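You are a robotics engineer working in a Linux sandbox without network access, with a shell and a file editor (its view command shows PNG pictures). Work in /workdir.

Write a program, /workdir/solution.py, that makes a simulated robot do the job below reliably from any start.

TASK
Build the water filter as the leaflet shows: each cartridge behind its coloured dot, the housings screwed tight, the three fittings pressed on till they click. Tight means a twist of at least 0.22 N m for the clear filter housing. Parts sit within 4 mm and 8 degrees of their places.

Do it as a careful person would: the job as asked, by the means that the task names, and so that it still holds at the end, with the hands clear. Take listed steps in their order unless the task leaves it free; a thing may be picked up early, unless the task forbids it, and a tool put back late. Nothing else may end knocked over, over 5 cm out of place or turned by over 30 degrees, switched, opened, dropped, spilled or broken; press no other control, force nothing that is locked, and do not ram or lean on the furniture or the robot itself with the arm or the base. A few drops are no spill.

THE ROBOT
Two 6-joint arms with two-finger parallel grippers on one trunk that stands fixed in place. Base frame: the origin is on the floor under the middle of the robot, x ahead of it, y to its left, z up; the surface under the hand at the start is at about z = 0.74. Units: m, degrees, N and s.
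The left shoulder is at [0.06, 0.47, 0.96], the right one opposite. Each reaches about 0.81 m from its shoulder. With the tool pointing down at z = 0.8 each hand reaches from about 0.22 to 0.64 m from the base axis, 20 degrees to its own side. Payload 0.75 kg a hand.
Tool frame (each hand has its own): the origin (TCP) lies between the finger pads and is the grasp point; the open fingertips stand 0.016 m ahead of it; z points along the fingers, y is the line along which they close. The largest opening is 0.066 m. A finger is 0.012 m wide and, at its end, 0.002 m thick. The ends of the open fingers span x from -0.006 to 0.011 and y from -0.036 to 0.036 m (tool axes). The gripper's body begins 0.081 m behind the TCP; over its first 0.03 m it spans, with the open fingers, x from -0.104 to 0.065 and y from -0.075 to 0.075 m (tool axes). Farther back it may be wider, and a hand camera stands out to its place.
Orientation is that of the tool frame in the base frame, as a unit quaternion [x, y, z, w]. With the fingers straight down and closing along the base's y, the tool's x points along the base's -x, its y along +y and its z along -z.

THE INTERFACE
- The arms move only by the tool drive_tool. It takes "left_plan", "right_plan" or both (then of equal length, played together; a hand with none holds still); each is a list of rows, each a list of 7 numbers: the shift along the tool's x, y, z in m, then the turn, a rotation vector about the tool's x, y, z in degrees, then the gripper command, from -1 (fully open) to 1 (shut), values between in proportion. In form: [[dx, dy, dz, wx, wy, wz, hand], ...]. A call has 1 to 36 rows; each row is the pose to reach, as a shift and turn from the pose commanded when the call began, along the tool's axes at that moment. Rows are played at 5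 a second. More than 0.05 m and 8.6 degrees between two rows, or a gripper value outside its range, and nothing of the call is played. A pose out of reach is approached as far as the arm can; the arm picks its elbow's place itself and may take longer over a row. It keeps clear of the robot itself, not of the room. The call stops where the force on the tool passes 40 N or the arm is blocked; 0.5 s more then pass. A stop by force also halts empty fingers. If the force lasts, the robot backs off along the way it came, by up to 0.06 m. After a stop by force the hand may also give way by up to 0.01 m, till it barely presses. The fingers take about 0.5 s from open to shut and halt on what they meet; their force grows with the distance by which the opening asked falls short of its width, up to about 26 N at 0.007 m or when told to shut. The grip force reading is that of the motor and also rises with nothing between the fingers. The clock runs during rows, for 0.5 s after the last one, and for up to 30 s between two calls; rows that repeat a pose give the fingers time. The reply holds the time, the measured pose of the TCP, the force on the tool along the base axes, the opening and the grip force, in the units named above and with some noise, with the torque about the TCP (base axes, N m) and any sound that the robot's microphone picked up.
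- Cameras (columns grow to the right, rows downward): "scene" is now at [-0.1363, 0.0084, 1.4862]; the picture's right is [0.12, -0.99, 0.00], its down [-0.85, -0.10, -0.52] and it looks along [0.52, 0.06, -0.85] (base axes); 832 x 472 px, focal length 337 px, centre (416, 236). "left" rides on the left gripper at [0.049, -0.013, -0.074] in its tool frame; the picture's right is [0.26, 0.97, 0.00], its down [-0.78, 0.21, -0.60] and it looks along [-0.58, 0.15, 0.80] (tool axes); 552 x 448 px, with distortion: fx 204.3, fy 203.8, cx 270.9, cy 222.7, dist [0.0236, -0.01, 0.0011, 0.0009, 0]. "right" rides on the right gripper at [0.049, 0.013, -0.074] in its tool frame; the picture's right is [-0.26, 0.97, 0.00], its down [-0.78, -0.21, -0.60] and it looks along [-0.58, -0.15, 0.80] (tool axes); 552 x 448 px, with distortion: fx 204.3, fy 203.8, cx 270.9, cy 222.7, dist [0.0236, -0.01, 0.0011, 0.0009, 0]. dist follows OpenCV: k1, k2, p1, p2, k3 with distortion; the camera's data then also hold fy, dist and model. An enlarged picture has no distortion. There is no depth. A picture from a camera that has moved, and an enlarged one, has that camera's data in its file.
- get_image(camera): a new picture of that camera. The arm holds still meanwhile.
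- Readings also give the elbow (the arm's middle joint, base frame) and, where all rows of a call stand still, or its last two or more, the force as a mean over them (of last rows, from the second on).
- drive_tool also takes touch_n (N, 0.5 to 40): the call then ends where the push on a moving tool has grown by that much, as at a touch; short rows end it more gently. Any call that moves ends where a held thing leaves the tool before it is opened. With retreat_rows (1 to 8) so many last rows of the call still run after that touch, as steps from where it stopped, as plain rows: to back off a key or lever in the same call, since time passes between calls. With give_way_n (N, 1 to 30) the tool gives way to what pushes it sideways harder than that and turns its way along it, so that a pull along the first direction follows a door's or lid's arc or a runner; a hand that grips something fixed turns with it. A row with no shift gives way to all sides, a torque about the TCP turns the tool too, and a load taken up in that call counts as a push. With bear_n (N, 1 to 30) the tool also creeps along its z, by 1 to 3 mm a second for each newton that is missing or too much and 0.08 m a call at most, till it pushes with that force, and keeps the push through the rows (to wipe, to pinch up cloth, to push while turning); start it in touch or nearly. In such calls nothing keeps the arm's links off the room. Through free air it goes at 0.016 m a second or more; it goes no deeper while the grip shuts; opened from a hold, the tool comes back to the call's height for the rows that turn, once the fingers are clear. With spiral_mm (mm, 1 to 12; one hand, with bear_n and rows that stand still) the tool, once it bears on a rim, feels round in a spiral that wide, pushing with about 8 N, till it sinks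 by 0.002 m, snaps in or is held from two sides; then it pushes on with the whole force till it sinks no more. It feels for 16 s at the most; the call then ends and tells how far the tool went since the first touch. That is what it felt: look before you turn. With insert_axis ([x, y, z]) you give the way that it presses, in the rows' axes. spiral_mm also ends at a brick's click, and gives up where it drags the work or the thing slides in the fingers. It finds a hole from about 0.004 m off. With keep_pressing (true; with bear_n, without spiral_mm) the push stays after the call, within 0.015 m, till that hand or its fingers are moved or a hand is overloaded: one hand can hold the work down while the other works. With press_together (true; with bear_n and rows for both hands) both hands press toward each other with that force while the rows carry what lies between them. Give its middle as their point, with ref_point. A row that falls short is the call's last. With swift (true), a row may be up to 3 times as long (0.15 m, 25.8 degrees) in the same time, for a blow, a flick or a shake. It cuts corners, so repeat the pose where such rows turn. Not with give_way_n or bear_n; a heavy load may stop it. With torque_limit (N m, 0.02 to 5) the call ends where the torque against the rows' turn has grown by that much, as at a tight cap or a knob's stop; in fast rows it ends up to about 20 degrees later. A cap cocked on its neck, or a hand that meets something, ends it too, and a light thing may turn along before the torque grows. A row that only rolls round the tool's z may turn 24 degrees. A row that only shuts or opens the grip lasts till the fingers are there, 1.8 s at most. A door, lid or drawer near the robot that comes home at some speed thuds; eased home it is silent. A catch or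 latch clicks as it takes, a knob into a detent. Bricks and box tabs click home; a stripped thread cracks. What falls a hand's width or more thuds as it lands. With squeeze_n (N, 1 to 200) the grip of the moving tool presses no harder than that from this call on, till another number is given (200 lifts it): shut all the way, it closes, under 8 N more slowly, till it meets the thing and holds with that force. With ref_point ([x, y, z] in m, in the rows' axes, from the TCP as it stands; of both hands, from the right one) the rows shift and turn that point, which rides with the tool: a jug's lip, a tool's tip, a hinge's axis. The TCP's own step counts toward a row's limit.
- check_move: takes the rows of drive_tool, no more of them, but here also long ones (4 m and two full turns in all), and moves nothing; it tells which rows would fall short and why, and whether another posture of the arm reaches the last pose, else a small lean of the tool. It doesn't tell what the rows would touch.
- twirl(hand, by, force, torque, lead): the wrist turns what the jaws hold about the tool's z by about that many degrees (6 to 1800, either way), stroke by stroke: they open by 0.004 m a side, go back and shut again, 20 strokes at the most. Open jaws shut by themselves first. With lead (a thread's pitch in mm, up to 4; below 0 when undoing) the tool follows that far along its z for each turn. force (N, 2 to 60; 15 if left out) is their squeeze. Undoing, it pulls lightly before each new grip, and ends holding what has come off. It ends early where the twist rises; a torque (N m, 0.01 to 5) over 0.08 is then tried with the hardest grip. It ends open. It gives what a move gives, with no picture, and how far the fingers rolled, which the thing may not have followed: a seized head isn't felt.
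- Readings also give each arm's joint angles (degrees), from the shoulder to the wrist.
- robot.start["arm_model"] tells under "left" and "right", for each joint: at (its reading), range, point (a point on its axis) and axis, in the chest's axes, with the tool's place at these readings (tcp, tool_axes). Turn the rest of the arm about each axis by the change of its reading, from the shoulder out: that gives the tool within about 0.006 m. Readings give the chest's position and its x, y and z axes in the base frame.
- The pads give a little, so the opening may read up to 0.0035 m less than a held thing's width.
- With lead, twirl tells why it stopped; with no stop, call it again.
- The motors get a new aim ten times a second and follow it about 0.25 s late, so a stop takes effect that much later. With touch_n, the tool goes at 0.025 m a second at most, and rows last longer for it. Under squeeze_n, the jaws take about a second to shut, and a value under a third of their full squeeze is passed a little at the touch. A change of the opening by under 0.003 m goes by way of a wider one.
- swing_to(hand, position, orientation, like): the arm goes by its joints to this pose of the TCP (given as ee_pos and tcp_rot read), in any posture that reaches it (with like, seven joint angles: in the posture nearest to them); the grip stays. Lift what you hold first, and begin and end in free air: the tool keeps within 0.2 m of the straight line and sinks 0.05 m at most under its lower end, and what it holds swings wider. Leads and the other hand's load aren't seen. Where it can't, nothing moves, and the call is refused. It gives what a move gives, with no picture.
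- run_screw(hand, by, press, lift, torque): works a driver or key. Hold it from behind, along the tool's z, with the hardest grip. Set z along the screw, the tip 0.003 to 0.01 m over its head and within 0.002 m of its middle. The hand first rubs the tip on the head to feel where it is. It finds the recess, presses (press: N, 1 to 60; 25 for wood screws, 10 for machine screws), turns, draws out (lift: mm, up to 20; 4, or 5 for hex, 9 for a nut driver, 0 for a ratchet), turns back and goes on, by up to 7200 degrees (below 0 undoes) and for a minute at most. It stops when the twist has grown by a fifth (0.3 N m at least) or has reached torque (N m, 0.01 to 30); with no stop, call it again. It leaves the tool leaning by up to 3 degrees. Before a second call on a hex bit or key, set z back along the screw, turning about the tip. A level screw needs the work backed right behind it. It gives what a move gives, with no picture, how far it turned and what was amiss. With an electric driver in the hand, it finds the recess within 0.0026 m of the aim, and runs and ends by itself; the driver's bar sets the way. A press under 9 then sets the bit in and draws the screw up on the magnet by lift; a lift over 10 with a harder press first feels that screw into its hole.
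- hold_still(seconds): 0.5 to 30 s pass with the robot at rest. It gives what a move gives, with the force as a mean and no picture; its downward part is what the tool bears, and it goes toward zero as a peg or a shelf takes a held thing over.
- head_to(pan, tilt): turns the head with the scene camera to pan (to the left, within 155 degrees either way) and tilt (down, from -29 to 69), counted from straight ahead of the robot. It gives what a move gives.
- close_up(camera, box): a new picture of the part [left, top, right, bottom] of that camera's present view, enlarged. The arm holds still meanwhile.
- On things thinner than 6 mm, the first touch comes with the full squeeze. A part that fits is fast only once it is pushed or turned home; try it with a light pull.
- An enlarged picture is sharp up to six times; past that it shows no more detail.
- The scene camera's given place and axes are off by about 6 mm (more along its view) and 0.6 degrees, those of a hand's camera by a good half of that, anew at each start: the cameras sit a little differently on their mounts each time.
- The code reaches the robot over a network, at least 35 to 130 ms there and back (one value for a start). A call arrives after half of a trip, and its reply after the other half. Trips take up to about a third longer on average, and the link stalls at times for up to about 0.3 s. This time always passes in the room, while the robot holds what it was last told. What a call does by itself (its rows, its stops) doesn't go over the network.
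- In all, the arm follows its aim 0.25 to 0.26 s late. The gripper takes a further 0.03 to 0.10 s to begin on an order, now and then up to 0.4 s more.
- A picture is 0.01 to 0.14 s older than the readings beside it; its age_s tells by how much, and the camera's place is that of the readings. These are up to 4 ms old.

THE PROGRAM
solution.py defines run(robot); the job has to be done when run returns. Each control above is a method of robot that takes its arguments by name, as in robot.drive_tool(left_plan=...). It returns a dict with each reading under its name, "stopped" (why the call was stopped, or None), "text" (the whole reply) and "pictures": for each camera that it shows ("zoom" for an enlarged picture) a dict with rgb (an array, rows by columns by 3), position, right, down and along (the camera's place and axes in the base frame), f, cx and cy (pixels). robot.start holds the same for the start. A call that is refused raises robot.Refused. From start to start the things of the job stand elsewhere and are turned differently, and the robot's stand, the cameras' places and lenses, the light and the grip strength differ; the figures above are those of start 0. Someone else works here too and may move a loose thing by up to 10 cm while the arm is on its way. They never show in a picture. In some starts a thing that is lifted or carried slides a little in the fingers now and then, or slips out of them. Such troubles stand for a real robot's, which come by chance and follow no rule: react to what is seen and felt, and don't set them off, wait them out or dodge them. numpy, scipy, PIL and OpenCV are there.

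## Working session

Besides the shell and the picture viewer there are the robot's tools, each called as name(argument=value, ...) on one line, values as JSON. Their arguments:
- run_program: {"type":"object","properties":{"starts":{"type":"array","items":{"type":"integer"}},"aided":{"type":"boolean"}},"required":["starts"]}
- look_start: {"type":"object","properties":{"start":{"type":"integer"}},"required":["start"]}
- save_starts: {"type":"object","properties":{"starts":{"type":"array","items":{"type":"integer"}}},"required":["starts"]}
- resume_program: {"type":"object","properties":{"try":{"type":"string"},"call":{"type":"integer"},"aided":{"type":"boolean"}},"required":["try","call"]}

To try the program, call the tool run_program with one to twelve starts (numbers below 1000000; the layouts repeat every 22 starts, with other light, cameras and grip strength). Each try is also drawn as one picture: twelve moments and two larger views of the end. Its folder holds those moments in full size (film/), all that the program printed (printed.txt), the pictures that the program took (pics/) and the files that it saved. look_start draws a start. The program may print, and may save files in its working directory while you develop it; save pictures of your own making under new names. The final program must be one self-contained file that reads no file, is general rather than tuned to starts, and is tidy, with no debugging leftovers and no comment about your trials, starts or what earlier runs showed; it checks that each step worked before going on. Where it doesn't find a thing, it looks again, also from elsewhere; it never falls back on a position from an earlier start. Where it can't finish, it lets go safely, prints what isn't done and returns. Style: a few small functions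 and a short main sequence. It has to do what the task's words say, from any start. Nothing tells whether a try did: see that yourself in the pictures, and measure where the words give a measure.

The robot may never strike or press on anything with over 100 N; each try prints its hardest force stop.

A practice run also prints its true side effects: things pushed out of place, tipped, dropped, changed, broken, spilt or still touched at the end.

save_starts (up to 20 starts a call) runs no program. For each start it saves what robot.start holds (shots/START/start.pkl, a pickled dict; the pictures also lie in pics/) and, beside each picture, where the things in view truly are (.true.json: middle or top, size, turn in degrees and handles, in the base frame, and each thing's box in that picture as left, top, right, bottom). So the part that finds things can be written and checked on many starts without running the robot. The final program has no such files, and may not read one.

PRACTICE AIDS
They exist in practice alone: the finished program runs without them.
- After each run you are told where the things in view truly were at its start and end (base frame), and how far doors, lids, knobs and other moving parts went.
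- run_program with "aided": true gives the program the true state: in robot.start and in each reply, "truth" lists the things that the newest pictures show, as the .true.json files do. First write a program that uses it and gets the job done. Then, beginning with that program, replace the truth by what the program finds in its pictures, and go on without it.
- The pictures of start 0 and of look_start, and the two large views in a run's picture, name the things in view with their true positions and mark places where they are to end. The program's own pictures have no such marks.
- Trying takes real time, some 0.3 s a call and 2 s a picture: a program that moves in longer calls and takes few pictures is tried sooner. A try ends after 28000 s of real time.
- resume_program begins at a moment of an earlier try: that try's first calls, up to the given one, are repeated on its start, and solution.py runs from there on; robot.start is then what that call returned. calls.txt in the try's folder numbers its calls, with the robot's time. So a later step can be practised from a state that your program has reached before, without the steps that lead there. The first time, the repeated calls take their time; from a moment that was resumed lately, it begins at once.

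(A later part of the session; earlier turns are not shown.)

```bash
cd /workdir; ls; wc -l src/*.py; cat mk.sh; cat dev/mocks.sh
```

```text
__pycache__
dev
mk.sh
pics
runs
shots
snap
solution.py
src
start0
   26 src/00_head.py
   85 src/10_geometry.py
   83 src/20_edges.py
  119 src/25_shapes.py
  140 src/30_picture.py
   80 src/35_detect.py
  116 src/40_belief.py
  159 src/50_arm.py
  109 src/60_plan.py
  152 src/70_bench.py
  137 src/75_survey.py
  321 src/80_handle.py
   98 src/90_run.py
 1625 total
#!/bin/sh
cat src/*.py dev/h.py "$@" > solution.py && python3 -m py_compile solution.py
#!/bin/bash
# dev/mocks.sh starts... : planner summary on the mock
printf '%s\n' "$@" | xargs -P2 -I{} sh -c 'OMP_NUM_THREADS=1 python3 dev/mock.py {} fast > /tmp/mock{}.out 2>&1'
for s in "$@"; do echo "$s: $(grep -E 'PLAN|PRINT|Error' /tmp/mock$s/log.txt | sed -E 's/^#[0-9]+ //; s/PLAN (....)[a-z ]* direct (.)[a-z]* \[ *([0-9]+)\. +([0-9]+)\..* of ([0-9]+).*/\1:\2\3,\4=\5/; s/PLAN (....)[a-z ]* RELAY.*\] (l|r)(eft|ight) .* of ([0-9]+).*/\1>\2\4/' | tr '\n' ' ')"; done
```

```bash
cd /workdir; cat src/90_run.py src/80_handle.py
```

```text
# ---------------------------------------------------------------- the job

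TRIES = 10


def put_aside(bench, part, rank):
    """Put a held part down on the table, at the handiest place or the next handiest."""
    places = places_to_put(bench, part, part.shape, part.carrier, part.local(), free_spots(bench, part))
    set_down(bench, part, places[5 * rank][1])


def recover(bench):
    """After a setback: put down what is held, and take the hands clear."""
    for arm, attempt in product(bench.arms, range(3)):
        try:
            for part in bench.held(arm):
                if arm.width < part.shape.grip_width - 0.006:
                    part.forget()
                elif attempt < 2:
                    put_aside(bench, part, attempt)
                else:
                    part.forget()
                    for _ in range(3):
                        arm.bear(2, 25)
            if arm.opening < OPEN:
                arm.grip(OPEN)
            bench.park([arm])
        except Setback as trouble:
            print("setback:", trouble)


def persist(bench, step, goal):
    """Repeat a step till it returns the part in its place, with a fresh start after each setback."""
    for arm in bench.arms:
        arm.mishaps.clear()
    for attempt in range(TRIES):
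        try:
            part = step(bench, goal, attempt)
            if part:
                print(f"done: {step.__name__} the {part.shape.name}")
                return part
        except Setback as trouble:
            print("setback:", trouble)
            for arm in bench.arms:
                arm.mishaps += [] if arm.parked() else [arm.pose()[:3, 2]]
            recover(bench)
            bench.base.loosen(BASE_SHIFTS[1])
            if not read_base(bench, bench.head):
                find_base(bench)
    raise Setback(f"could not {step.__name__} the {goal.shape.name}")


def install(bench, seat, attempt):
    """Make one move toward getting a part of the seat's shape onto the seat."""
    left = left_on(bench, seat) if attempt else []
    if left and left[0].seated:
        return left[0]
    parts = left or find(bench, seat.shape)
    standing = [part for part in parts if part.shape is seat.shape]
    _, grasp, part, goal = plan(bench, standing, seat) if standing else plan_righting(bench, parts[0])
    pick(bench, part, grasp)
    if goal is seat:
        mount(bench, part, grasp, seat)
        return part
    if goal.shape is not part.shape:
        part.regard_as_righted(grasp.turn)
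    set_down(bench, part, seat_pose(goal))


def build(bench):
    base, bosses, fill = bench.base, [1, 0, 2], partial(persist, bench, install)
    for k in bosses:
        fill(Seat(RING, base, (*BOSSES[k], 0.028), None, 0.015, 0.027))
    order = cartridge_order(bench)
    cartridges = [fill(Seat(order[k], base, (*BOSSES[k], 0.0435), None, 0.0115, 0.012)) for k in bosses]
    for cartridge in cartridges:
        fill(Seat(CAP, cartridge, (0, 0, 0.0943), None, 0.006, 0.006))
    for k in bosses:
        persist(bench, screw, fill(Seat(HOUSING, base, (*BOSSES[k], ON_THREAD), None, 0.0035, 0.111)))
    for shape, yaw in ((ELBOW, np.pi / 2), (KNOB, None), (SPOUT, -np.pi / 2)):
        fill(Seat(shape, base, (*STUBS[shape.name], 0.028), yaw, 0.012, 0.012))


def run(robot):
    bench = Bench(robot)
    try:
        bench.park()
        find_base(bench)
        for arm in bench.arms:
            calibrate(bench, arm)
        build(bench)
        print("The water filter is built.")
    except Setback as trouble:
        print("Not done:", trouble)
        print("Still to be fitted:", ", ".join(part.shape.upright.name for part in bench.parts if not part.seated))
    recover(bench)


# ---------------------------------------------------------------- handling parts

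TIGHT, PITCH = 0.3, 0.002
ON_THREAD, SCREWED_HOME = 0.0395, 0.034
AWKWARD, NEIGHBOURHOOD = 14, 0.15
RING_STAGES = [(3, radians(2.5)), (3, radians(4)), (10, radians(6))]
SLIDES = [((1, 1, 1), 1.5, 1.5), ((1.5, 1.5, 9), 2, 2), ((8, 8, 10), 12, 12)]
MOST_SLIDE, MOST_TURN, MOST_PULL = radians(12), radians(4.5), 0.012
LEAST_STROKE_TILT, STROKE_RISE = radians(14), 0.108 - HOUSING.grip_height


def seat_pose(seat):
    return (seat.host.pose() if seat.host else np.eye(4)) @ frame(seat.at, UP * (seat.yaw or 0))


def plan(bench, parts, seat):
    """The next move toward filling the seat: straight there, to a spot to be gripped anew, or a neighbour out of the way."""
    goal, own = seat_pose(seat), own_costs(seat.shape)
    sources = {part: bench.station_costs(part, part.foot(), yaw_of(part.pose()), 0.05) for part in parts}
    target = bench.station_costs(parts[0], goal[:3, 3], yaw_of(goal), seat.clearance + 0.02)

    def last_leg(source):
        return cheapest(carry_costs(source, own, target), bench.arms, None if seat.yaw is None else 0)

    moves = [Move(*last_leg(sources[part]), part, seat) for part in parts]
    part = min(parts, key=lambda part: (sources[part] + TILTS[:, None]).min())
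    if min(move.cost for move in moves) > AWKWARD:
        moves += stopovers(bench, part, lambda _, stop: last_leg(stop)[0] + 4)
    if min(move.cost for move in moves) > 2 * AWKWARD:
        moves = clearings(bench, part, part.foot() if sources[part].min() >= target.min() else goal[:3, 3]) or moves
    return best_move(bench, moves, part)


def plan_righting(bench, part):
    """The next move toward standing a fallen part up: a quarter turn, a handier lie, or a neighbour out of the way."""
    moves = quarter_turns(bench, part)
    if min(move.cost for move in moves) > AWKWARD:
        moves += stopovers(bench, part, lambda _, stop: stop[:, abs(TILTS - np.pi / 4) < 0.1, 0].min() + 8)
    if min(move.cost for move in moves) > 2 * AWKWARD:
        moves = clearings(bench, part, part.foot()) or moves
    return best_move(bench, moves, part)


def best_move(bench, moves, part):
    move = min(moves, key=attrgetter("cost"))
    if not np.isfinite(move.cost):
        bench.refute(part)
        raise Setback(f"no way is found to carry the {part.shape.name}")
    return move


def quarter_turns(bench, part):
    """The moves that grip a fallen part leaning toward its foot, and put it down leaning the other way."""
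    shape, yaw, spots, moves = part.shape, yaw_of(part.pose()), free_spots(bench, part), []
    for arm, tilt, spin in product(bench.arms, radians([35, 45, 55, -35, -45, -55]), shape.yaws(30) if shape.round else [0]):
        aside = spin + np.pi * (tilt < 0)
        tool = grasp_poses(part.foot(), shape, [yaw + aside], [tilt])[0, 0]
        cost, seat = bench.tool_costs(arm, part, tool[None], 0.05)[0] + ((abs(tilt) - np.pi / 4) / radians(12)) ** 2, None
        if np.isfinite(cost):
            hold = inv(tool) @ part.pose() @ shape.righting(spin)
            after, place = places_to_put(bench, part, shape.righted, arm, hold, spots)[0]
            cost, seat = cost + after, Seat(shape.righted, None, place[:3, 3], yaw_of(place))
        moves.append(Move(cost, Grasp(arm, tilt, aside, spin), part, seat))
    return moves


def places_to_put(bench, part, shape, arm, hold, spots):
    """The costs and poses, handiest first, at which a part that is held like this may be put down."""
    places = np.array([frame(spot, UP * yaw) for spot in spots for yaw in AZIMUTHS])
    costs = bench.tool_costs(arm, part, places @ inv(hold), 0.05) + 10 * norm(places[:, :3, 3] - part.foot(), axis=1)
    costs += crowding(bench.gap(carried(raised(places, 0.02), shape.hull), [part]).min(1))
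    return [(costs[k], places[k]) for k in np.argsort(costs)]


def stopovers(bench, part, cost_after):
    """The moves that put the part down elsewhere on the table."""
    moves, source = [], bench.station_costs(part, part.foot(), yaw_of(part.pose()), 0.05)
    for spot in free_spots(bench, part) if np.isfinite(source).any() else ():
        stop = bench.station_costs(part, spot, 0, 0.05)
        costs = carry_costs(source, own_costs(part.shape), stop)
        for turn in [None] if part.shape.round else AZIMUTHS[::2]:
            cost, grasp = cheapest(costs, bench.arms, turn)
            pose = frame(spot, UP * grasp.turn)
            if np.isfinite(cost) and bench.gap(apply(raised(pose, 0.02), part.shape.hull), [part]).min() > 0.015:
                cost += cost_after(spot, np.roll(stop, -steps_of(grasp.turn), 2))
                moves.append(Move(cost, grasp, part, Seat(part.shape, None, spot, grasp.turn)))
    return moves


def clearings(bench, part, place):
    """The moves that take the most hindering neighbour away from a place, and not next to other things."""
    def distance(spot):
        return norm((spot - place)[:2])

    others = [other for other in bench.loose() if other is not part and distance(other.foot()) < NEIGHBOURHOOD]
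    for neighbour in sorted(others, key=lambda other: distance(other.foot()) - other.shape.height):
        shunned = [place] * 5 + [thing.foot() for thing in bench.known() if thing is not neighbour]
        moves = stopovers(bench, neighbour, lambda spot, _: 12 * np.exp(-norm((shunned - spot)[:, :2], axis=1) / 0.06).sum())
        moves = [move for move in moves if distance(move.seat.at) > NEIGHBOURHOOD]
        if moves:
            return moves


def free_spots(bench, part):
    """The roomiest places to put a part down."""
    spots = bench.spots(0.01, part.shape.radius + 0.015, WELL_WITHIN, [part])
    return peaks(spots, bench.gap(spots + UP * 0.005, [part]) + bench.gap(spots + UP * 0.09, [part]), 0.045, 20, 0)


def pick(bench, part, grasp):
    arm, shape = grasp.arm, part.shape
    back = way_back(tool_pose(0, yaw_of(part.pose()) + grasp.azimuth, grasp.tilt), shape)

    def above(height):
        return grasp_poses(part.foot() + back * height, shape, [yaw_of(part.pose()) + grasp.azimuth], [grasp.tilt])[0, 0]

    top, flat = shape.height - shape.grip_height, shape.height < 0.015
    arm.opening = opening_for(shape)
    bench.travel(arm, above(top + 0.045))
    for height, tolerance in ((min(top + 0.012, 0.03), 0.003), (0.004 * flat, 0.0012)):
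        if not bench.look_for(arm.camera, part, shape.leeway((2, 2, 0), 0, 6), shape.leeway((6, 6, 0), 0, 10)):
            bench.refute(part)
            raise Setback(f"the {shape.name} is not where it was")
        arm.lower(above(height), PINCH, tolerance, back)
    if flat:
        arm.bear(1)
    arm.grip(0)
    if abs(arm.width + 0.001 - shape.grip_width) > 0.003:
        raise Setback(f"the {shape.name} is not in the fingers")
    nudge = shape.leeway((1, 1, 0.4), 0.7, 3)
    bench.look_for(arm.camera, part, nudge, 3 * nudge)
    part.hand_to(arm)
    arm.lift(0.02, 0.01)


def check_hold(bench, part, picture=None):
    """See how the part lies in the fingers now, as it may have slid."""
    arm, slides = part.carrier, [part.shape.leeway(*spread) for spread in SLIDES]
    if arm.width < part.shape.grip_width - 0.006 or not bench.look_for(arm.camera, part, *slides, picture=picture):
        raise Setback(f"the {part.shape.name} has slipped")


def look_at_seat(bench, part, seat, scope):
    """In one picture, see the held part and what lies within the scope's points."""
    camera = part.carrier.camera
    picture = camera.picture(np.vstack([apply(part.pose(), part.shape.hull), scope]))
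    check_hold(bench, part, picture)
    if norm(difference(part.local(), part.anchor)[3:]) > MOST_SLIDE:
        raise Setback(f"the {part.shape.name} has turned in the fingers")
    if seat.host is not bench.base:
        bench.look_for(camera, seat.host, seat.host.shape.leeway((0.2, 0.2, 0), 0.3, 0), picture=picture)
    return bench.look_for(camera, bench.base, *BASE_SHIFTS, picture=picture)


def press_in(bench, part, seat, place):
    """Press the held part in, as gently as it needs; tells whether it went home."""
    arm = part.carrier

    def home(margin):
        return (part.pose() - seat.host.pose() @ place)[2, 3] < margin

    if seat.shape.name in STUBS:
        return arm.bear(12, spiral_mm=4) or home(0.004) and arm.bear(24)
    if seat.shape is RING:
        for rows, most_lean in RING_STAGES:
            arm.bear(2, rows)
            look_at_seat(bench, part, seat, apply(seat.host.pose() @ place, RING.hull))
            if norm(part.pose()[:2, 2]) > most_lean:
                return False
        return home(0.008)
    arm.bear(3, 16)
    if not home(seat.entry / 2):
        arm.bear(6, spiral_mm=4)
    return home(max(seat.entry / 2, 0.003))


def insert(bench, part, seat, place):
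    """Bring the held part over its place and press it in. Where it catches, try again toward the side that was held up."""
    arm, aside = part.carrier, np.zeros(3)

    def above(height):
        return frame(UP * height + aside) @ seat.host.pose() @ place @ inv(part.local())

    start, tall = above(seat.clearance + 0.022), seat.clearance > 0.1
    bench.travel(arm, frame(start[:3, 2] * (-0.12, -0.12, 0) * tall) @ start)
    if not look_at_seat(bench, part, seat, apply(bench.base.pose(), BASE.hull)):
        raise Setback("the filter base is not where it was")
    if tall:
        arm.lower(above(seat.clearance + 0.022))
        arm.lower(above(seat.clearance + 0.006), part.local()[:3, 3], 0.002)
        arm.lower(above(seat.clearance - 0.03))
    for attempt in range(8 if seat.shape is RING else 4):
        arm.lower(above(seat.entry + 0.009), part.local()[:3, 3])
        look_at_seat(bench, part, seat, apply(seat.host.pose() @ place, part.shape.hull))
        arm.lower(above(seat.entry + 0.0035), part.local()[:3, 3], 0.0006 if seat.shape is RING else 0.001)
        if press_in(bench, part, seat, place):
            return
        lean = part.pose()[:3, 2] * (1, 1, 0)
        aside = aside / 2 + 0.0009 * unit(-lean if norm(lean) > radians(2) else np.array([np.cos(2.4 * attempt), np.sin(2.4 * attempt), 0]))
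        arm.lift(seat.entry, 0.008)
    raise Setback(f"the {part.shape.name} does not go home")


def let_go(arm, part, carrier):
    arm.grip(arm.width + FINGER_ROOM)
    part.hand_to(carrier)
    arm.lift(part.shape.height - part.shape.grip_height + 0.02, 0.008, way_back(arm.pose(), part.shape))


def set_down(bench, part, pose):
    arm = part.carrier
    bench.travel(arm, raised(pose, 0.03) @ inv(part.local()))
    check_hold(bench, part)
    arm.lower(raised(pose, 0.005) @ inv(part.local()), part.local()[:3, 3], 0.003)
    arm.bear(2)
    foot, yaw = part.pose()[:3, 3], yaw_of(part.pose())
    let_go(arm, part, None)
    part.put(frame((*foot[:2], TABLE), UP * yaw), part.shape.leeway((3, 3, 0), 0, 4))


def check_seat(bench, camera, part, place):
    """See whether a part sits on its place, and take it as seated if so."""
    play, picture = part.shape.leeway((0.7, 0.7, 1), 1, 8), None
    if part.shape is SPOUT:
        picture = close_picture(camera, SPOUT, part.foot())
        turn = yaw_of(aligned(picture, SPOUT, part.foot(), SPOUT.yaws(2))) - yaw_of(part.pose())
        part.anchor = part.anchor @ frame(rotvec=UP * turn)
    if not bench.look_for(camera, part, play, 3 * play, picture=picture):
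        return part.forget()
    miss = difference(part.local(), place)
    if norm([*miss[:2], max(miss[2], 0)]) < 0.004 and norm(miss[3:5]) < radians(6) and abs(miss[5]) < MOST_TURN:
        part.put(place, part.shape.leeway((0.4, 0.4, 0.4), 0.4, 0), part.carrier)
        part.seated = True


def mount(bench, part, grasp, seat):
    """Put the held part on its seat, let go, and see that it sits there. The spout's neck shows best from the head."""
    arm, place = grasp.arm, frame(seat.at, UP * ((seat.yaw or 0) + grasp.turn))
    insert(bench, part, seat, place)
    let_go(arm, part, seat.host)
    part.put(place, np.zeros(6), seat.host)
    if part.shape is SPOUT:
        bench.park()
    camera = bench.head if part.shape is SPOUT else arm.camera
    bench.look_for(camera, bench.base, 2 * BASE_SHIFTS[0], BASE_SHIFTS[1])
    check_seat(bench, camera, part, place)
    if not part.seated:
        raise Setback(f"the {part.shape.name} does not sit right")


def left_on(bench, seat):
    """The part, if any, that has been left on the seat, well or badly."""
    place = frame(seat.at, UP * (seat.yaw or 0))

    def there():
        return [part for part in bench.parts if part.shape is seat.shape and part.carrier is seat.host
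                and norm(part.local()[:3, 3] - seat.at) < 0.03]

    for part in [] if there() else bench.missing(seat.shape)[:1]:
        part.put(place, part.shape.leeway((1, 1, 3), 4, 12), seat.host)
        picture = bench.head.picture(apply(part.pose(), part.shape.hull))
        if not bench.look(bench.head, part, picture) or judge(picture, part.shape, part.pose(), bench.blockers(part)).sureness < SURE:
            part.forget()
        elif seat.shape.name not in STUBS:
            check_seat(bench, bench.head, part, place)
    return there()


def plan_strokes(bench, housing, least_tilt):
    """The arm, the tilt and the azimuths, clockwise from above, of the best strokes round a housing."""
    costs, options = bench.station_costs(housing, housing.foot() + UP * STROKE_RISE, 0, 0.02) + TILTS[:, None] / 0.3, []
    costs[:, TILTS < least_tilt] = np.inf
    for count in range(3, 11):
        window = np.array([np.roll(costs, k, 2) for k in range(count + 1)])
        cost, grasp = cheapest((window.mean(0) + 40 / count)[..., None], bench.arms)
        options.append((cost, grasp.arm, grasp.tilt, grasp.azimuth - AZIMUTHS[:count + 1]))
    cost, *best = min(options, key=lambda option: option[0])
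    if not np.isfinite(cost):
        raise Setback("there is no room to turn the housing")
    return best


def stroke(arm, axis, angle, pull):
    """Grip, turn clockwise about the upright axis till the twist is tight, and open; tells the turn and the stop.
    The pull holds the base against the drag of the arm."""
    arm.grip(0)
    start = arm.pose()
    path = [frame(axis + pull * min(3 * share, 1), -UP * angle * share) @ frame(-axis) @ start
            for share in np.linspace(0, 1, int(angle / radians(5)) + 1)[1:]]
    stopped = arm.follow(path, 0.04, torque_limit=TIGHT)
    turned = wrapped(yaw_of(start) - yaw_of(arm.pose()))
    arm.grip(OPEN)
    return turned, stopped


def screw(bench, housing, attempt):
    arm, tilt, azimuths = plan_strokes(bench, housing, LEAST_STROKE_TILT + radians(10) * (attempt % 3))

    def grips(height):
        return raised(grasp_poses(housing.foot(), HOUSING, azimuths, [tilt])[0], STROKE_RISE + height)

    arm.opening = OPEN
    bench.park()
    bench.travel(arm, grips(0.04)[0])
    stalls, home = 0, housing.foot()
    for _ in range(60):
        if not bench.look_for(arm.camera, housing, 1.5 * BASE_SHIFTS[0], BASE_SHIFTS[1], mover=bench.base):
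            raise Setback("the housing is not where it was")
        arm.lower(grips(0)[0], PINCH, 0.002)
        pull = (1.5 * (home - housing.foot()) * (1, 1, 0)).clip(-MOST_PULL, MOST_PULL)
        turned, stopped = stroke(arm, housing.foot(), azimuths[0] - azimuths[-1], pull)
        housing.anchor[2, 3] = max(housing.anchor[2, 3] - PITCH * turned / (2 * np.pi), SCREWED_HOME)
        arm.follow(grips(0.022)[max(steps_of(turned + 0.2) - 1, 0)::-1], 0.04)
        stalls = stalls + 1 if stopped and turned < radians(15) else 0
        if stalls == 2:
            bench.look_for(arm.camera, housing, HOUSING.leeway((0, 0, 2), 0, 0))
            if housing.local()[2, 3] < SCREWED_HOME + 0.0025:
                return housing
    raise Setback("the housing does not come tight")
```

```bash
cd /workdir; cat src/60_plan.py src/70_bench.py src/75_survey.py
```

```text
# ---------------------------------------------------------------- planning

CRUISE = TABLE + 0.2
FINGER_ROOM = 0.022
TRUNK_FRONT, TRUNK_TOP = 0.186, 0.836
OTHER_KIT = -0.37
LAST_RESORT, SPARE = 100, radians(1.2)
TILTS, AZIMUTHS = radians(np.arange(0, 61, 5)), radians(np.arange(0, 360, 10))
Grasp = namedtuple("Grasp", "arm tilt azimuth turn")
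Move = namedtuple("Move", "cost grasp part seat")
Seat = namedtuple("Seat", "shape host at yaw entry clearance", defaults=[0, 0])


def hand_points(opening):
    """Points on the hand's surface, but for the very fingertips."""
    finger = np.array([(x, y, z) for z in np.arange(-0.07, 0.01, 0.013) for y in (0.003, min(0.04, 0.01 - 0.55 * z))
                       for x in (0.011 - 0.22 * z, 0.002, -0.007 + 0.37 * z)]) + (0, opening / 2, 0)
    boxes = [np.array(np.meshgrid(*[np.linspace(a, b, int((b - a) / 0.024) + 2) for a, b in box.reshape(3, 2)])).reshape(3, -1).T
             for box in HAND_BOXES]
    return np.vstack([finger, finger * (1, -1, 1), *boxes])


def gap_to_cylinders(points, cylinders):
    x, y, z = np.moveaxis(points, -1, 0).astype(np.float32, order="C")
    gap = np.ones_like(x)
    for u, v, radius, bottom, top in np.float32(cylinders):
        gap = np.minimum(gap, np.maximum(np.sqrt((x - u) ** 2 + (y - v) ** 2) - radius, np.maximum(z - top, bottom - z)))
    return gap


def gap_to_fixtures(points, bench, base):
    """The gap to the two leaflets, the other kit, the robot's own trunk, the slab and the table."""
    x, y, z = np.moveaxis(apply(inv(bench), points), -1, 0)
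    leaflets = np.max([0.08 + 0.3 * z - x, z - 0.3, np.minimum(abs(y) - 0.2, y + 0.41)], axis=0)
    slab = (abs(apply(inv(base), points)) - SLAB).max(-1)
    trunk = np.maximum(points[..., 0] - TRUNK_FRONT, points[..., 2] - TRUNK_TOP)
    return np.min([leaflets, np.maximum(y - OTHER_KIT, z - 0.015), trunk, slab + 0.008, z + 0.008], axis=0)


def penalty(margin, wanted):
    """No cost for the margin that is wanted, that of a last resort for less, and an endless one for none."""
    return np.where(margin < 0, np.inf, LAST_RESORT * (margin < wanted))


def crowding(gap):
    return penalty(gap, 0.004) + (np.maximum(0.025 - gap, 0) / 0.01) ** 2


def grasp_poses(foot, shape, azimuths, tilts=TILTS):
    """The tool's poses, by tilt and azimuth, that pinch a part whose foot is there."""
    poses = []
    for tilt in tilts:
        tip = max((FINGER[:2] - PINCH) @ (np.sin(tilt), 0, np.cos(tilt)))
        point = foot + UP * max(shape.grip_height, tip - 0.001)
        poses.append([tool_pose(point, azimuth, tilt) @ frame(-PINCH) for azimuth in azimuths])
    return np.array(poses)


def carried(poses, points):
    return points @ poses[..., :3, :3].swapaxes(-1, -2) + poses[..., None, :3, 3]


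def opening_for(shape):
    return min(OPEN, shape.grip_width + FINGER_ROOM)


def strain(arm, poses, lift, cruise):
    """The cost of working between these poses and lift above them, and of getting there; endless where the arm cannot."""
    low = angles = arm.angles_for(poses)
    cost = (radians(35) / low[:, 2]) ** 3 + (low[:, 2] / radians(130)) ** 8
    for height in sorted([0, lift, cruise / 2, cruise]):
        angles = arm.angles_for(raised(poses, height), angles[:, 3])
        margin = np.minimum(angles - arm.limits[0], arm.limits[1] - angles) + np.eye(6)[2] * (height > lift)
        margin, bend = margin.min(1), angles[:, 4] * np.sign(low[:, 4])
        cost += penalty(np.minimum(margin, bend - radians(10)) + SPARE, SPARE) + (np.exp(-margin / 0.12) + np.exp(1 - bend / 0.25)) / 2
    wrist = raised(poses, cruise)[:, :3] @ (0, 0, -HAND, 1)
    cost += np.where(norm(wrist - arm.shoulder, axis=1) > 0.63, np.inf, 0)
    return cost + 0.7 * (low[:, 3] ** 2 + (low[:, 5] / 1.5) ** 2) * (1 - 0.7 * (low[:, 4] > 0.9))


def own_costs(shape):
    """The cost of each tilt and azimuth. A nozzle or neck must point out between the fingers, ahead or back,
    unless the fingers lean far enough to reach in under the neck; a fallen part is gripped square across."""
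    tilts, angle = TILTS[:, None], abs(wrapped(AZIMUTHS))
    room = np.where((tilts > radians(38)) & (shape is SPOUT), radians(51) + tilts, radians(15.5) + 0.3 * tilts)
    aside = np.minimum(angle / room, (np.pi - angle) / radians(12)) * (not shape.round)
    return tilts / 0.3 + np.where(aside > (1 if shape is shape.upright else 0.1), np.inf, 3 * aside ** 4)


def way_back(tool, shape):
    """The way on which an open hand leaves a part, and comes to it: upward, but along itself from under the spout's neck."""
    return -tool[:3, 2] if shape is SPOUT else UP


def steps_of(angle):
    return int(round(angle / AZIMUTHS[1])) % len(AZIMUTHS)


def carry_costs(source, own, target):
    """The cost of a carry between two stations, by arm, tilt, azimuth and the turn that the part ends with at the target."""
    count = np.arange(len(AZIMUTHS))
    return (source + own)[..., None] + target[:, :, (count[:, None] + count) % len(count)]


def cheapest(costs, arms, turn=None):
    """The least of such costs and its grasp, for any turn or for the one given."""
    costs = costs if turn is None else costs[..., [steps_of(turn)]]
    arm, tilt, azimuth, steps = np.unravel_index(costs.argmin(), costs.shape)
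    return costs.min(), Grasp(arms[arm], TILTS[tilt], AZIMUTHS[azimuth], AZIMUTHS[steps] if turn is None else turn)


# ---------------------------------------------------------------- the bench

UPRIGHT = np.array([1, 1, 0, 0, 0, 1])
ANYWHERE, THIS_KIT, WELL_WITHIN = np.array([[(-0.29, 0.27), (-0.46, 0.37)], [(-0.25, 0.19), (-0.35, 0.335)],
                                            [(-0.19, 0.06), (-0.32, 0.26)]])
LOW_ROUTES = [(TABLE + height, 0) for height in (0.07, 0.1, 0.135, 0.17)]
HIGH_ROUTES = [(CRUISE + rise, back) for back in np.arange(0, 0.2, 0.04) for rise in (0, 0.03)]
ROUTE_ROOM = 0.02
BASE_SHIFTS = [deviations(0.6, 0.25) * UPRIGHT, deviations(4, 2) * UPRIGHT]


class Bench:
    """The robot and all that it knows of the things before it."""

    def __init__(self, robot):
        self.robot, self.belief = robot, Belief()
        self.arms = [Arm(robot, self.belief, side) for side in ("left", "right")]
        self.head = Camera(robot, self.belief, "scene", deviations(np.array([5, 5, 9]), 0.6))
        self.base = Thing(self.belief, BASE)
        self.parts = [Thing(self.belief, shape) for shape in [RING, CAP, HOUSING] * 3 + CARTRIDGES + [ELBOW, KNOB, SPOUT]]
        self.origin, self.dots, self.refuted = None, np.zeros((3, 3)), []

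    def held(self, arm):
        return [part for part in self.parts if part.carrier is arm]

    def known(self):
        return [thing for thing in [self.base] + self.parts if thing.anchor is not None]

    def loose(self):
        return [part for part in self.parts if part.anchor is not None and not part.carrier]

    def missing(self, shape):
        return [part for part in self.parts if part.shape is shape and part.anchor is None]

    def refute(self, part):
        """Forget a part that is not where it seemed to be, and ask more of the next sighting there."""
        self.refuted.append(part.foot())
        part.forget()

    def ways_to_rest(self, kind):
        """The shapes in which a kind of part is looked for; one that has been lost may have fallen."""
        lost = any(part.ever_lost for part in self.parts if part.shape.upright is kind)
        return [kind] + [shape for shape in FALLEN if shape.upright is kind and lost]

    def doubt(self, spot):
        return 1.15 ** sum(norm(spot - other) < 0.03 for other in self.refuted)

    def cylinders(self, without=()):
        return np.vstack([thing.shape.cylinders(thing.pose()) for thing in self.known() if thing not in without] + [np.zeros((0, 5))])

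    def blockers(self, thing=None):
        """The cylinders that may hide a thing."""
        rings = [part for part in self.known() if part.shape is RING]
        host = [thing.carrier] if thing and thing.shape is CAP else []
        held = [placed(BEADS, ring.pose()) for ring in rings if ring.carrier in self.arms and ring is not thing]
        return np.vstack([self.cylinders([thing] + host + rings)] + held) + (0, 0, 0.001, 0.001, 0)

    def model(self, picture, thing):
        """The edge model of a thing together with the parts that are seated on it."""
        members = [(thing, np.eye(4))] + [(part, part.local()) for part in self.parts if part.carrier is thing and part.seated]
        models = [(visible_edges(picture, member.shape, self.blockers(member)), T) for member, T in members]
        return lambda eye, pose: np.vstack([moved_edges(partial(model, pose=pose @ T), T, eye) for model, T in models])

    def gap(self, points, without=()):
        gap = gap_to_cylinders(points, self.cylinders(without))
        return gap if self.origin is None else np.minimum(gap, gap_to_fixtures(points, self.origin, self.base.pose()))

    def spots(self, step, room, area=ANYWHERE, without=()):
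        """Places on the table with that much room around them, but for the narrow strip behind the base."""
        spots = apply(self.origin, np.mgrid[slice(*area[0], step), slice(*area[1], step), :1].reshape(3, -1).T)
        x, y, _ = apply(inv(self.base.pose()), spots).T
        fixtures = gap_to_fixtures(spots + UP * 0.07, self.origin, raised(self.base.pose(), 0.07)) - 0.015
        return spots[(np.minimum(gap_to_cylinders(spots, self.cylinders(without)), fixtures) > room) & ((x < 0) | (abs(y) > SLAB[1]))]

    def look(self, camera, thing, picture=None):
        """Fit the thing in a picture and learn from it; tells how well it showed, or 0."""
        picture = picture or camera.picture(apply(thing.pose(), thing.shape.hull))
        picture.pose = camera.pose()
        return self.observe(camera, picture, thing, self.model(picture, thing))

    def observe(self, camera, picture, body, model):
        spread, gain = self.belief.spread(lambda x: picture.pose @ inv(camera.pose(x)) @ body.pose(x), deviations(0.25, 0.12))
        found = fit(picture, model, body.pose(), spread)
        if found.quality < SEEN:
            return 0
        self.belief.learn(gain, found)
        return found.quality

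    def look_for(self, camera, thing, *spreads, picture=None, mover=None):
        """Look at a thing that may have moved by one of these spreads, the least that explains the picture well."""
        margin = np.r_[np.eye(3), -np.eye(3)][:, None] * spreads[-1][:3]
        picture = picture or camera.picture((apply(thing.pose(), thing.shape.hull) + margin).reshape(-1, 3))
        before, outcomes = self.belief.state(), []
        for rank, spread in enumerate(spreads):
            self.belief.restore(before)
            (mover or thing).loosen(spread)
            quality = self.look(camera, thing, picture)
            outcomes.append((quality - 0.04 * rank * bool(quality), rank, self.belief.state()))
            if quality > CLEAR:
                break
        merit, _, state = max(outcomes)
        self.belief.restore(state)
        return merit > 0

    def tool_costs(self, arm, part, poses, lift):
        """The cost of each of these poses of the tool at a part, with room to rise by lift.
        It costs more to point the tool as it pointed at a setback."""
        costs = strain(arm, poses, lift, CRUISE + part.shape.grip_height - apply(poses[0], PINCH)[2])
        costs += sum(1.5 * np.exp((poses[:, :3, 2] @ pointing - 1) / 0.03) for pointing in arm.mishaps)
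        able = np.isfinite(costs)
        costs[able] += crowding(self.gap(carried(poses[able], hand_points(opening_for(part.shape))), [part]).min(1))
        return costs

    def station_costs(self, part, foot, yaw, lift):
        """The cost of gripping the part with its foot there, by arm, tilt and azimuth; the azimuth counts from the yaw."""
        grips = grasp_poses(foot, part.shape, AZIMUTHS + yaw).reshape(-1, 4, 4)
        stages = [(grips, lift)] + [(grips @ frame((0, 0, -0.1)), 0)] * (part.shape is SPOUT)
        return np.reshape([np.max([self.tool_costs(arm, part, *stage) for stage in stages], 0) for arm in self.arms], (2, len(TILTS), -1))

    def routes(self, arm, pose):
        """Ways to a pose, from low to high: how crowded each is, where it rises to, and the joint angles of its stops."""
        held = self.held(arm)
        points = np.vstack([hand_points(arm.width), FINGER] + [apply(part.local(), part.shape.hull) for part in held])
        rolls = arm.angles[3], arm.angles_for([pose])[0, 3]
        for height, back in LOW_ROUTES * bool(held) + HIGH_ROUTES:
            ends = [raised(T, max(height - apply(T, points)[:, 2].min(), least)) for T, least in ((arm.pose(), 0), (pose, 0.02))]
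            stops = [arm.angles_for([arm.within_reach(frame((-k, 0, 0.7 * k)) @ ends[end], 0.58)], rolls[end])[0].clip(*arm.limits)
                     for end, k in ((0, 0), (0, back), (1, back), (1, 0))]
            path = np.array([arm.forward(angles + DROOP) for a, b in zip(stops, stops[1:]) for angles in np.linspace(a, b, 16)])
            gaps = self.gap(carried(path, points), held).min(1)
            yield (np.maximum(ROUTE_ROOM - gaps, 0) ** 2).sum(), ends[0], stops[1:] if back else stops[3:]

    def travel(self, arm, pose):
        """Go up, across by the joints, and down to the pose. A part is carried no higher than it needs to be."""
        routes = []
        for route in self.routes(arm, pose):
            routes.append(route)
            if not route[0]:
                break
        _, top, stops = min(routes, key=lambda route: route[0])
        arm.follow([raised(top, STICKING)])
        for angles in stops:
            arm.swing(angles)
        arm.lead = arm.lag()
        arm.lower(pose)

    def park(self, arms=None):
        for arm in arms or self.arms:
            if not arm.parked():
                self.travel(arm, arm.rest)


# ---------------------------------------------------------------- looking about

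HAND_VIEWS = [(-0.1, 0.1, 50), (0.0, 0.33, -90), (-0.2, 0.25, 0), (-0.15, 0.08, -20)]
AS_SIGHTED = (4, 4, 0), 0, 6


def find_base(bench):
    head, base = bench.head, bench.base
    spots = np.mgrid[0.3:0.8:0.004, -0.35:0.35:0.004, TABLE:1].reshape(3, -1).T
    for pan in (0, 15, -15):
        bench.robot.head_to(pan=pan, tilt=45)
        head.mount(bench.robot.get_image(camera="scene"))
        picture = head.picture(spots)
        for yaw in radians([0, 6, -6, 12, -12]):
            for spot in likely_spots(picture, BASE, spots, 2, [yaw]):
                base.put(frame(spot, UP * yaw), deviations(15, 3) * UPRIGHT)
                if read_base(bench, head):
                    bench.origin = base.pose() if bench.origin is None else bench.origin
                    return
    raise Setback("the filter base is not to be seen")


def read_base(bench, camera):
    """Look at the base, take the camera's white from it, and read its dots."""
    picture = camera.picture(apply(bench.base.pose(), BASE.hull))
    if not bench.look(camera, bench.base, picture):
        return False
    picture.pose = camera.pose()
    picture.white = camera.white = picture.colour_at(apply(bench.base.pose(), BASE.skin))
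    dots = apply(bench.base.pose(), DOTS)
    seen = ~hidden_by(dots[:, 1], picture.pose[:3, 3], bench.blockers(bench.base))
    bench.dots += np.array([picture.likeness(dots, colour).mean(1) * seen for colour in DOT_COLOURS]).T
    return True


def cartridge_order(bench):
    """The cartridge for each boss, by the dots."""
    orders = sorted(permutations(range(3)), key=lambda order: -bench.dots[range(3), order].sum())
    if bench.dots[range(3), orders[0]].sum() - bench.dots[range(3), orders[1]].sum() < 0.3:
        raise Setback("the coloured dots cannot be read")
    return [CARTRIDGES[k] for k in orders[0]]


def calibrate(bench, arm):
    """Learn where the hand's camera and joints truly are, from the fingers and from the base."""
    side = np.sign(arm.shoulder[1])
    for first, shift, turn, tilt in ((True, (-0.1, 0.08, 0.23), 0, 15), (False, (-0.06, 0.04, 0.22), 30, 30)):
        place = bench.base.pose()[:3, 3] + np.multiply(shift, (1, side, 1))
        bearing = np.arctan2(*(place - arm.shoulder)[1::-1])
        bench.travel(arm, arm.within_reach(tool_pose(place, bearing + radians(turn) * side, radians(tilt))))
        for opening in (0.025, OPEN) if first else ():
            arm.grip(opening)
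            arm.grip(opening)
            edges = finger_edges(arm.width)
            bench.observe(arm.camera, arm.camera.picture(apply(arm.pose(), edges[:, :3]), True), arm, lambda *_: edges)
        read_base(bench, arm.camera)
    bench.park()


def still_there(bench, picture, part):
    """Whether a loose part is where it was, as far as the head can tell. If it shows faintly, a closer look decides."""
    blockers, spot = bench.blockers(part), part.foot()
    if hidden_by(apply(part.pose(), part.shape.skin), picture.pose[:3, 3], blockers).any():
        return True
    if judge(picture, part.shape, aligned(picture, part.shape, spot, [yaw_of(part.pose())]), blockers).sureness > 0.8 * part.sureness:
        return True
    found = best_sighting(close_picture(bench.head, part.shape, spot), part.shape, spot, blockers)
    part.put(found.pose, part.shape.leeway(*AS_SIGHTED))
    return found.sureness > max(0.65 * part.sureness, 0.75 * SURE)


def close_picture(camera, shape, spot):
    return camera.picture(np.vstack([apply(frame(spot, UP * yaw), shape.hull) for yaw in shape.yaws(30)]))


def survey(bench, camera, sure_elsewhere=1.5 * SURE):
    """Check the loose parts' places on the table, and look for those that are missing, in this kit's area first."""
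    table = bench.spots(0.05, 0)
    picture = camera.picture(np.vstack([table, table + 0.1 * UP]))
    for part in bench.loose():
        if camera is bench.head and not still_there(bench, picture, part):
            part.forget()
    for (area, least), kind in product([(THIS_KIT, SURE), (ANYWHERE, sure_elsewhere)], EASIEST_FIRST):
        if bench.missing(kind):
            hints = [hint for shape in bench.ways_to_rest(kind) for hint in sightings(bench, picture, shape, area)]
            identify(bench, camera, sorted(hints, key=attrgetter("sureness"), reverse=True), least)


def sightings(bench, picture, shape, area):
    """The places in the area where the picture best shows this shape."""
    fallen = shape is not shape.upright
    spots = bench.spots(0.005 if fallen else 0.003, shape.radius - 0.004, area)
    spots = spots[~hidden_by(spots + shape.skin[-1, 2] * UP, picture.pose[:3, 3], bench.blockers()) | (shape is RING) | fallen]
    spots = likely_spots(picture, shape, spots, len(bench.missing(shape.upright)) + 3, shape.yaws(10) if fallen else [0])
    return [best_sighting(picture, shape, spot, bench.blockers()) for spot in spots]


def identify(bench, camera, hints, least):
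    """Put missing parts where a closer look bears out a hint; a part may rest there in more ways than one."""
    for hint in hints:
        spot, missing = hint.pose[:3, 3], bench.missing(hint.shape.upright)
        if missing and hint.sureness > 0.7 * least * bench.doubt(spot) and gap_to_cylinders(spot, bench.cylinders()) > hint.shape.radius - 0.005:
            picture = close_picture(camera, hint.shape, spot)
            rivals = [rival for rival in hints if norm(rival.pose[:3, 3] - spot) < 0.015]
            found = max([one for rival in rivals for one in examine(picture, rival.shape, rival.pose[:3, 3], bench.blockers())],
                        key=attrgetter("credence"))
            if found.sureness > least * bench.doubt(spot):
                missing[0].shape, missing[0].sureness = found.shape, SURE if camera.arm else hint.sureness
                missing[0].put(found.pose, found.shape.leeway(*AS_SIGHTED))


def find(bench, shape):
    """The loose parts of this shape, looked for from the head and, if need be, from the hands."""
    def found():
        return [part for part in bench.known() if part.shape.upright is shape and not part.seated]

    def complete():
        return found() and all(part.anchor is not None for part in bench.parts if part.shape.height > 0.05)

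    bench.park()
    survey(bench, bench.head)
    for arm in bench.arms:
        side = np.sign(arm.shoulder[1])
        for x, y, azimuth in HAND_VIEWS:
            if not complete():
                view = tool_pose(apply(bench.origin, (x, y * side, 0.26)), radians(azimuth) * side, 0)
                bench.travel(arm, arm.within_reach(view))
                bench.look(arm.camera, bench.base)
                survey(bench, arm.camera)
        bench.park()
    if not complete():
        survey(bench, bench.head, 1.2 * SURE)
    if not found():
        raise Setback(f"no {shape.name} is to be seen")
    return found()
```

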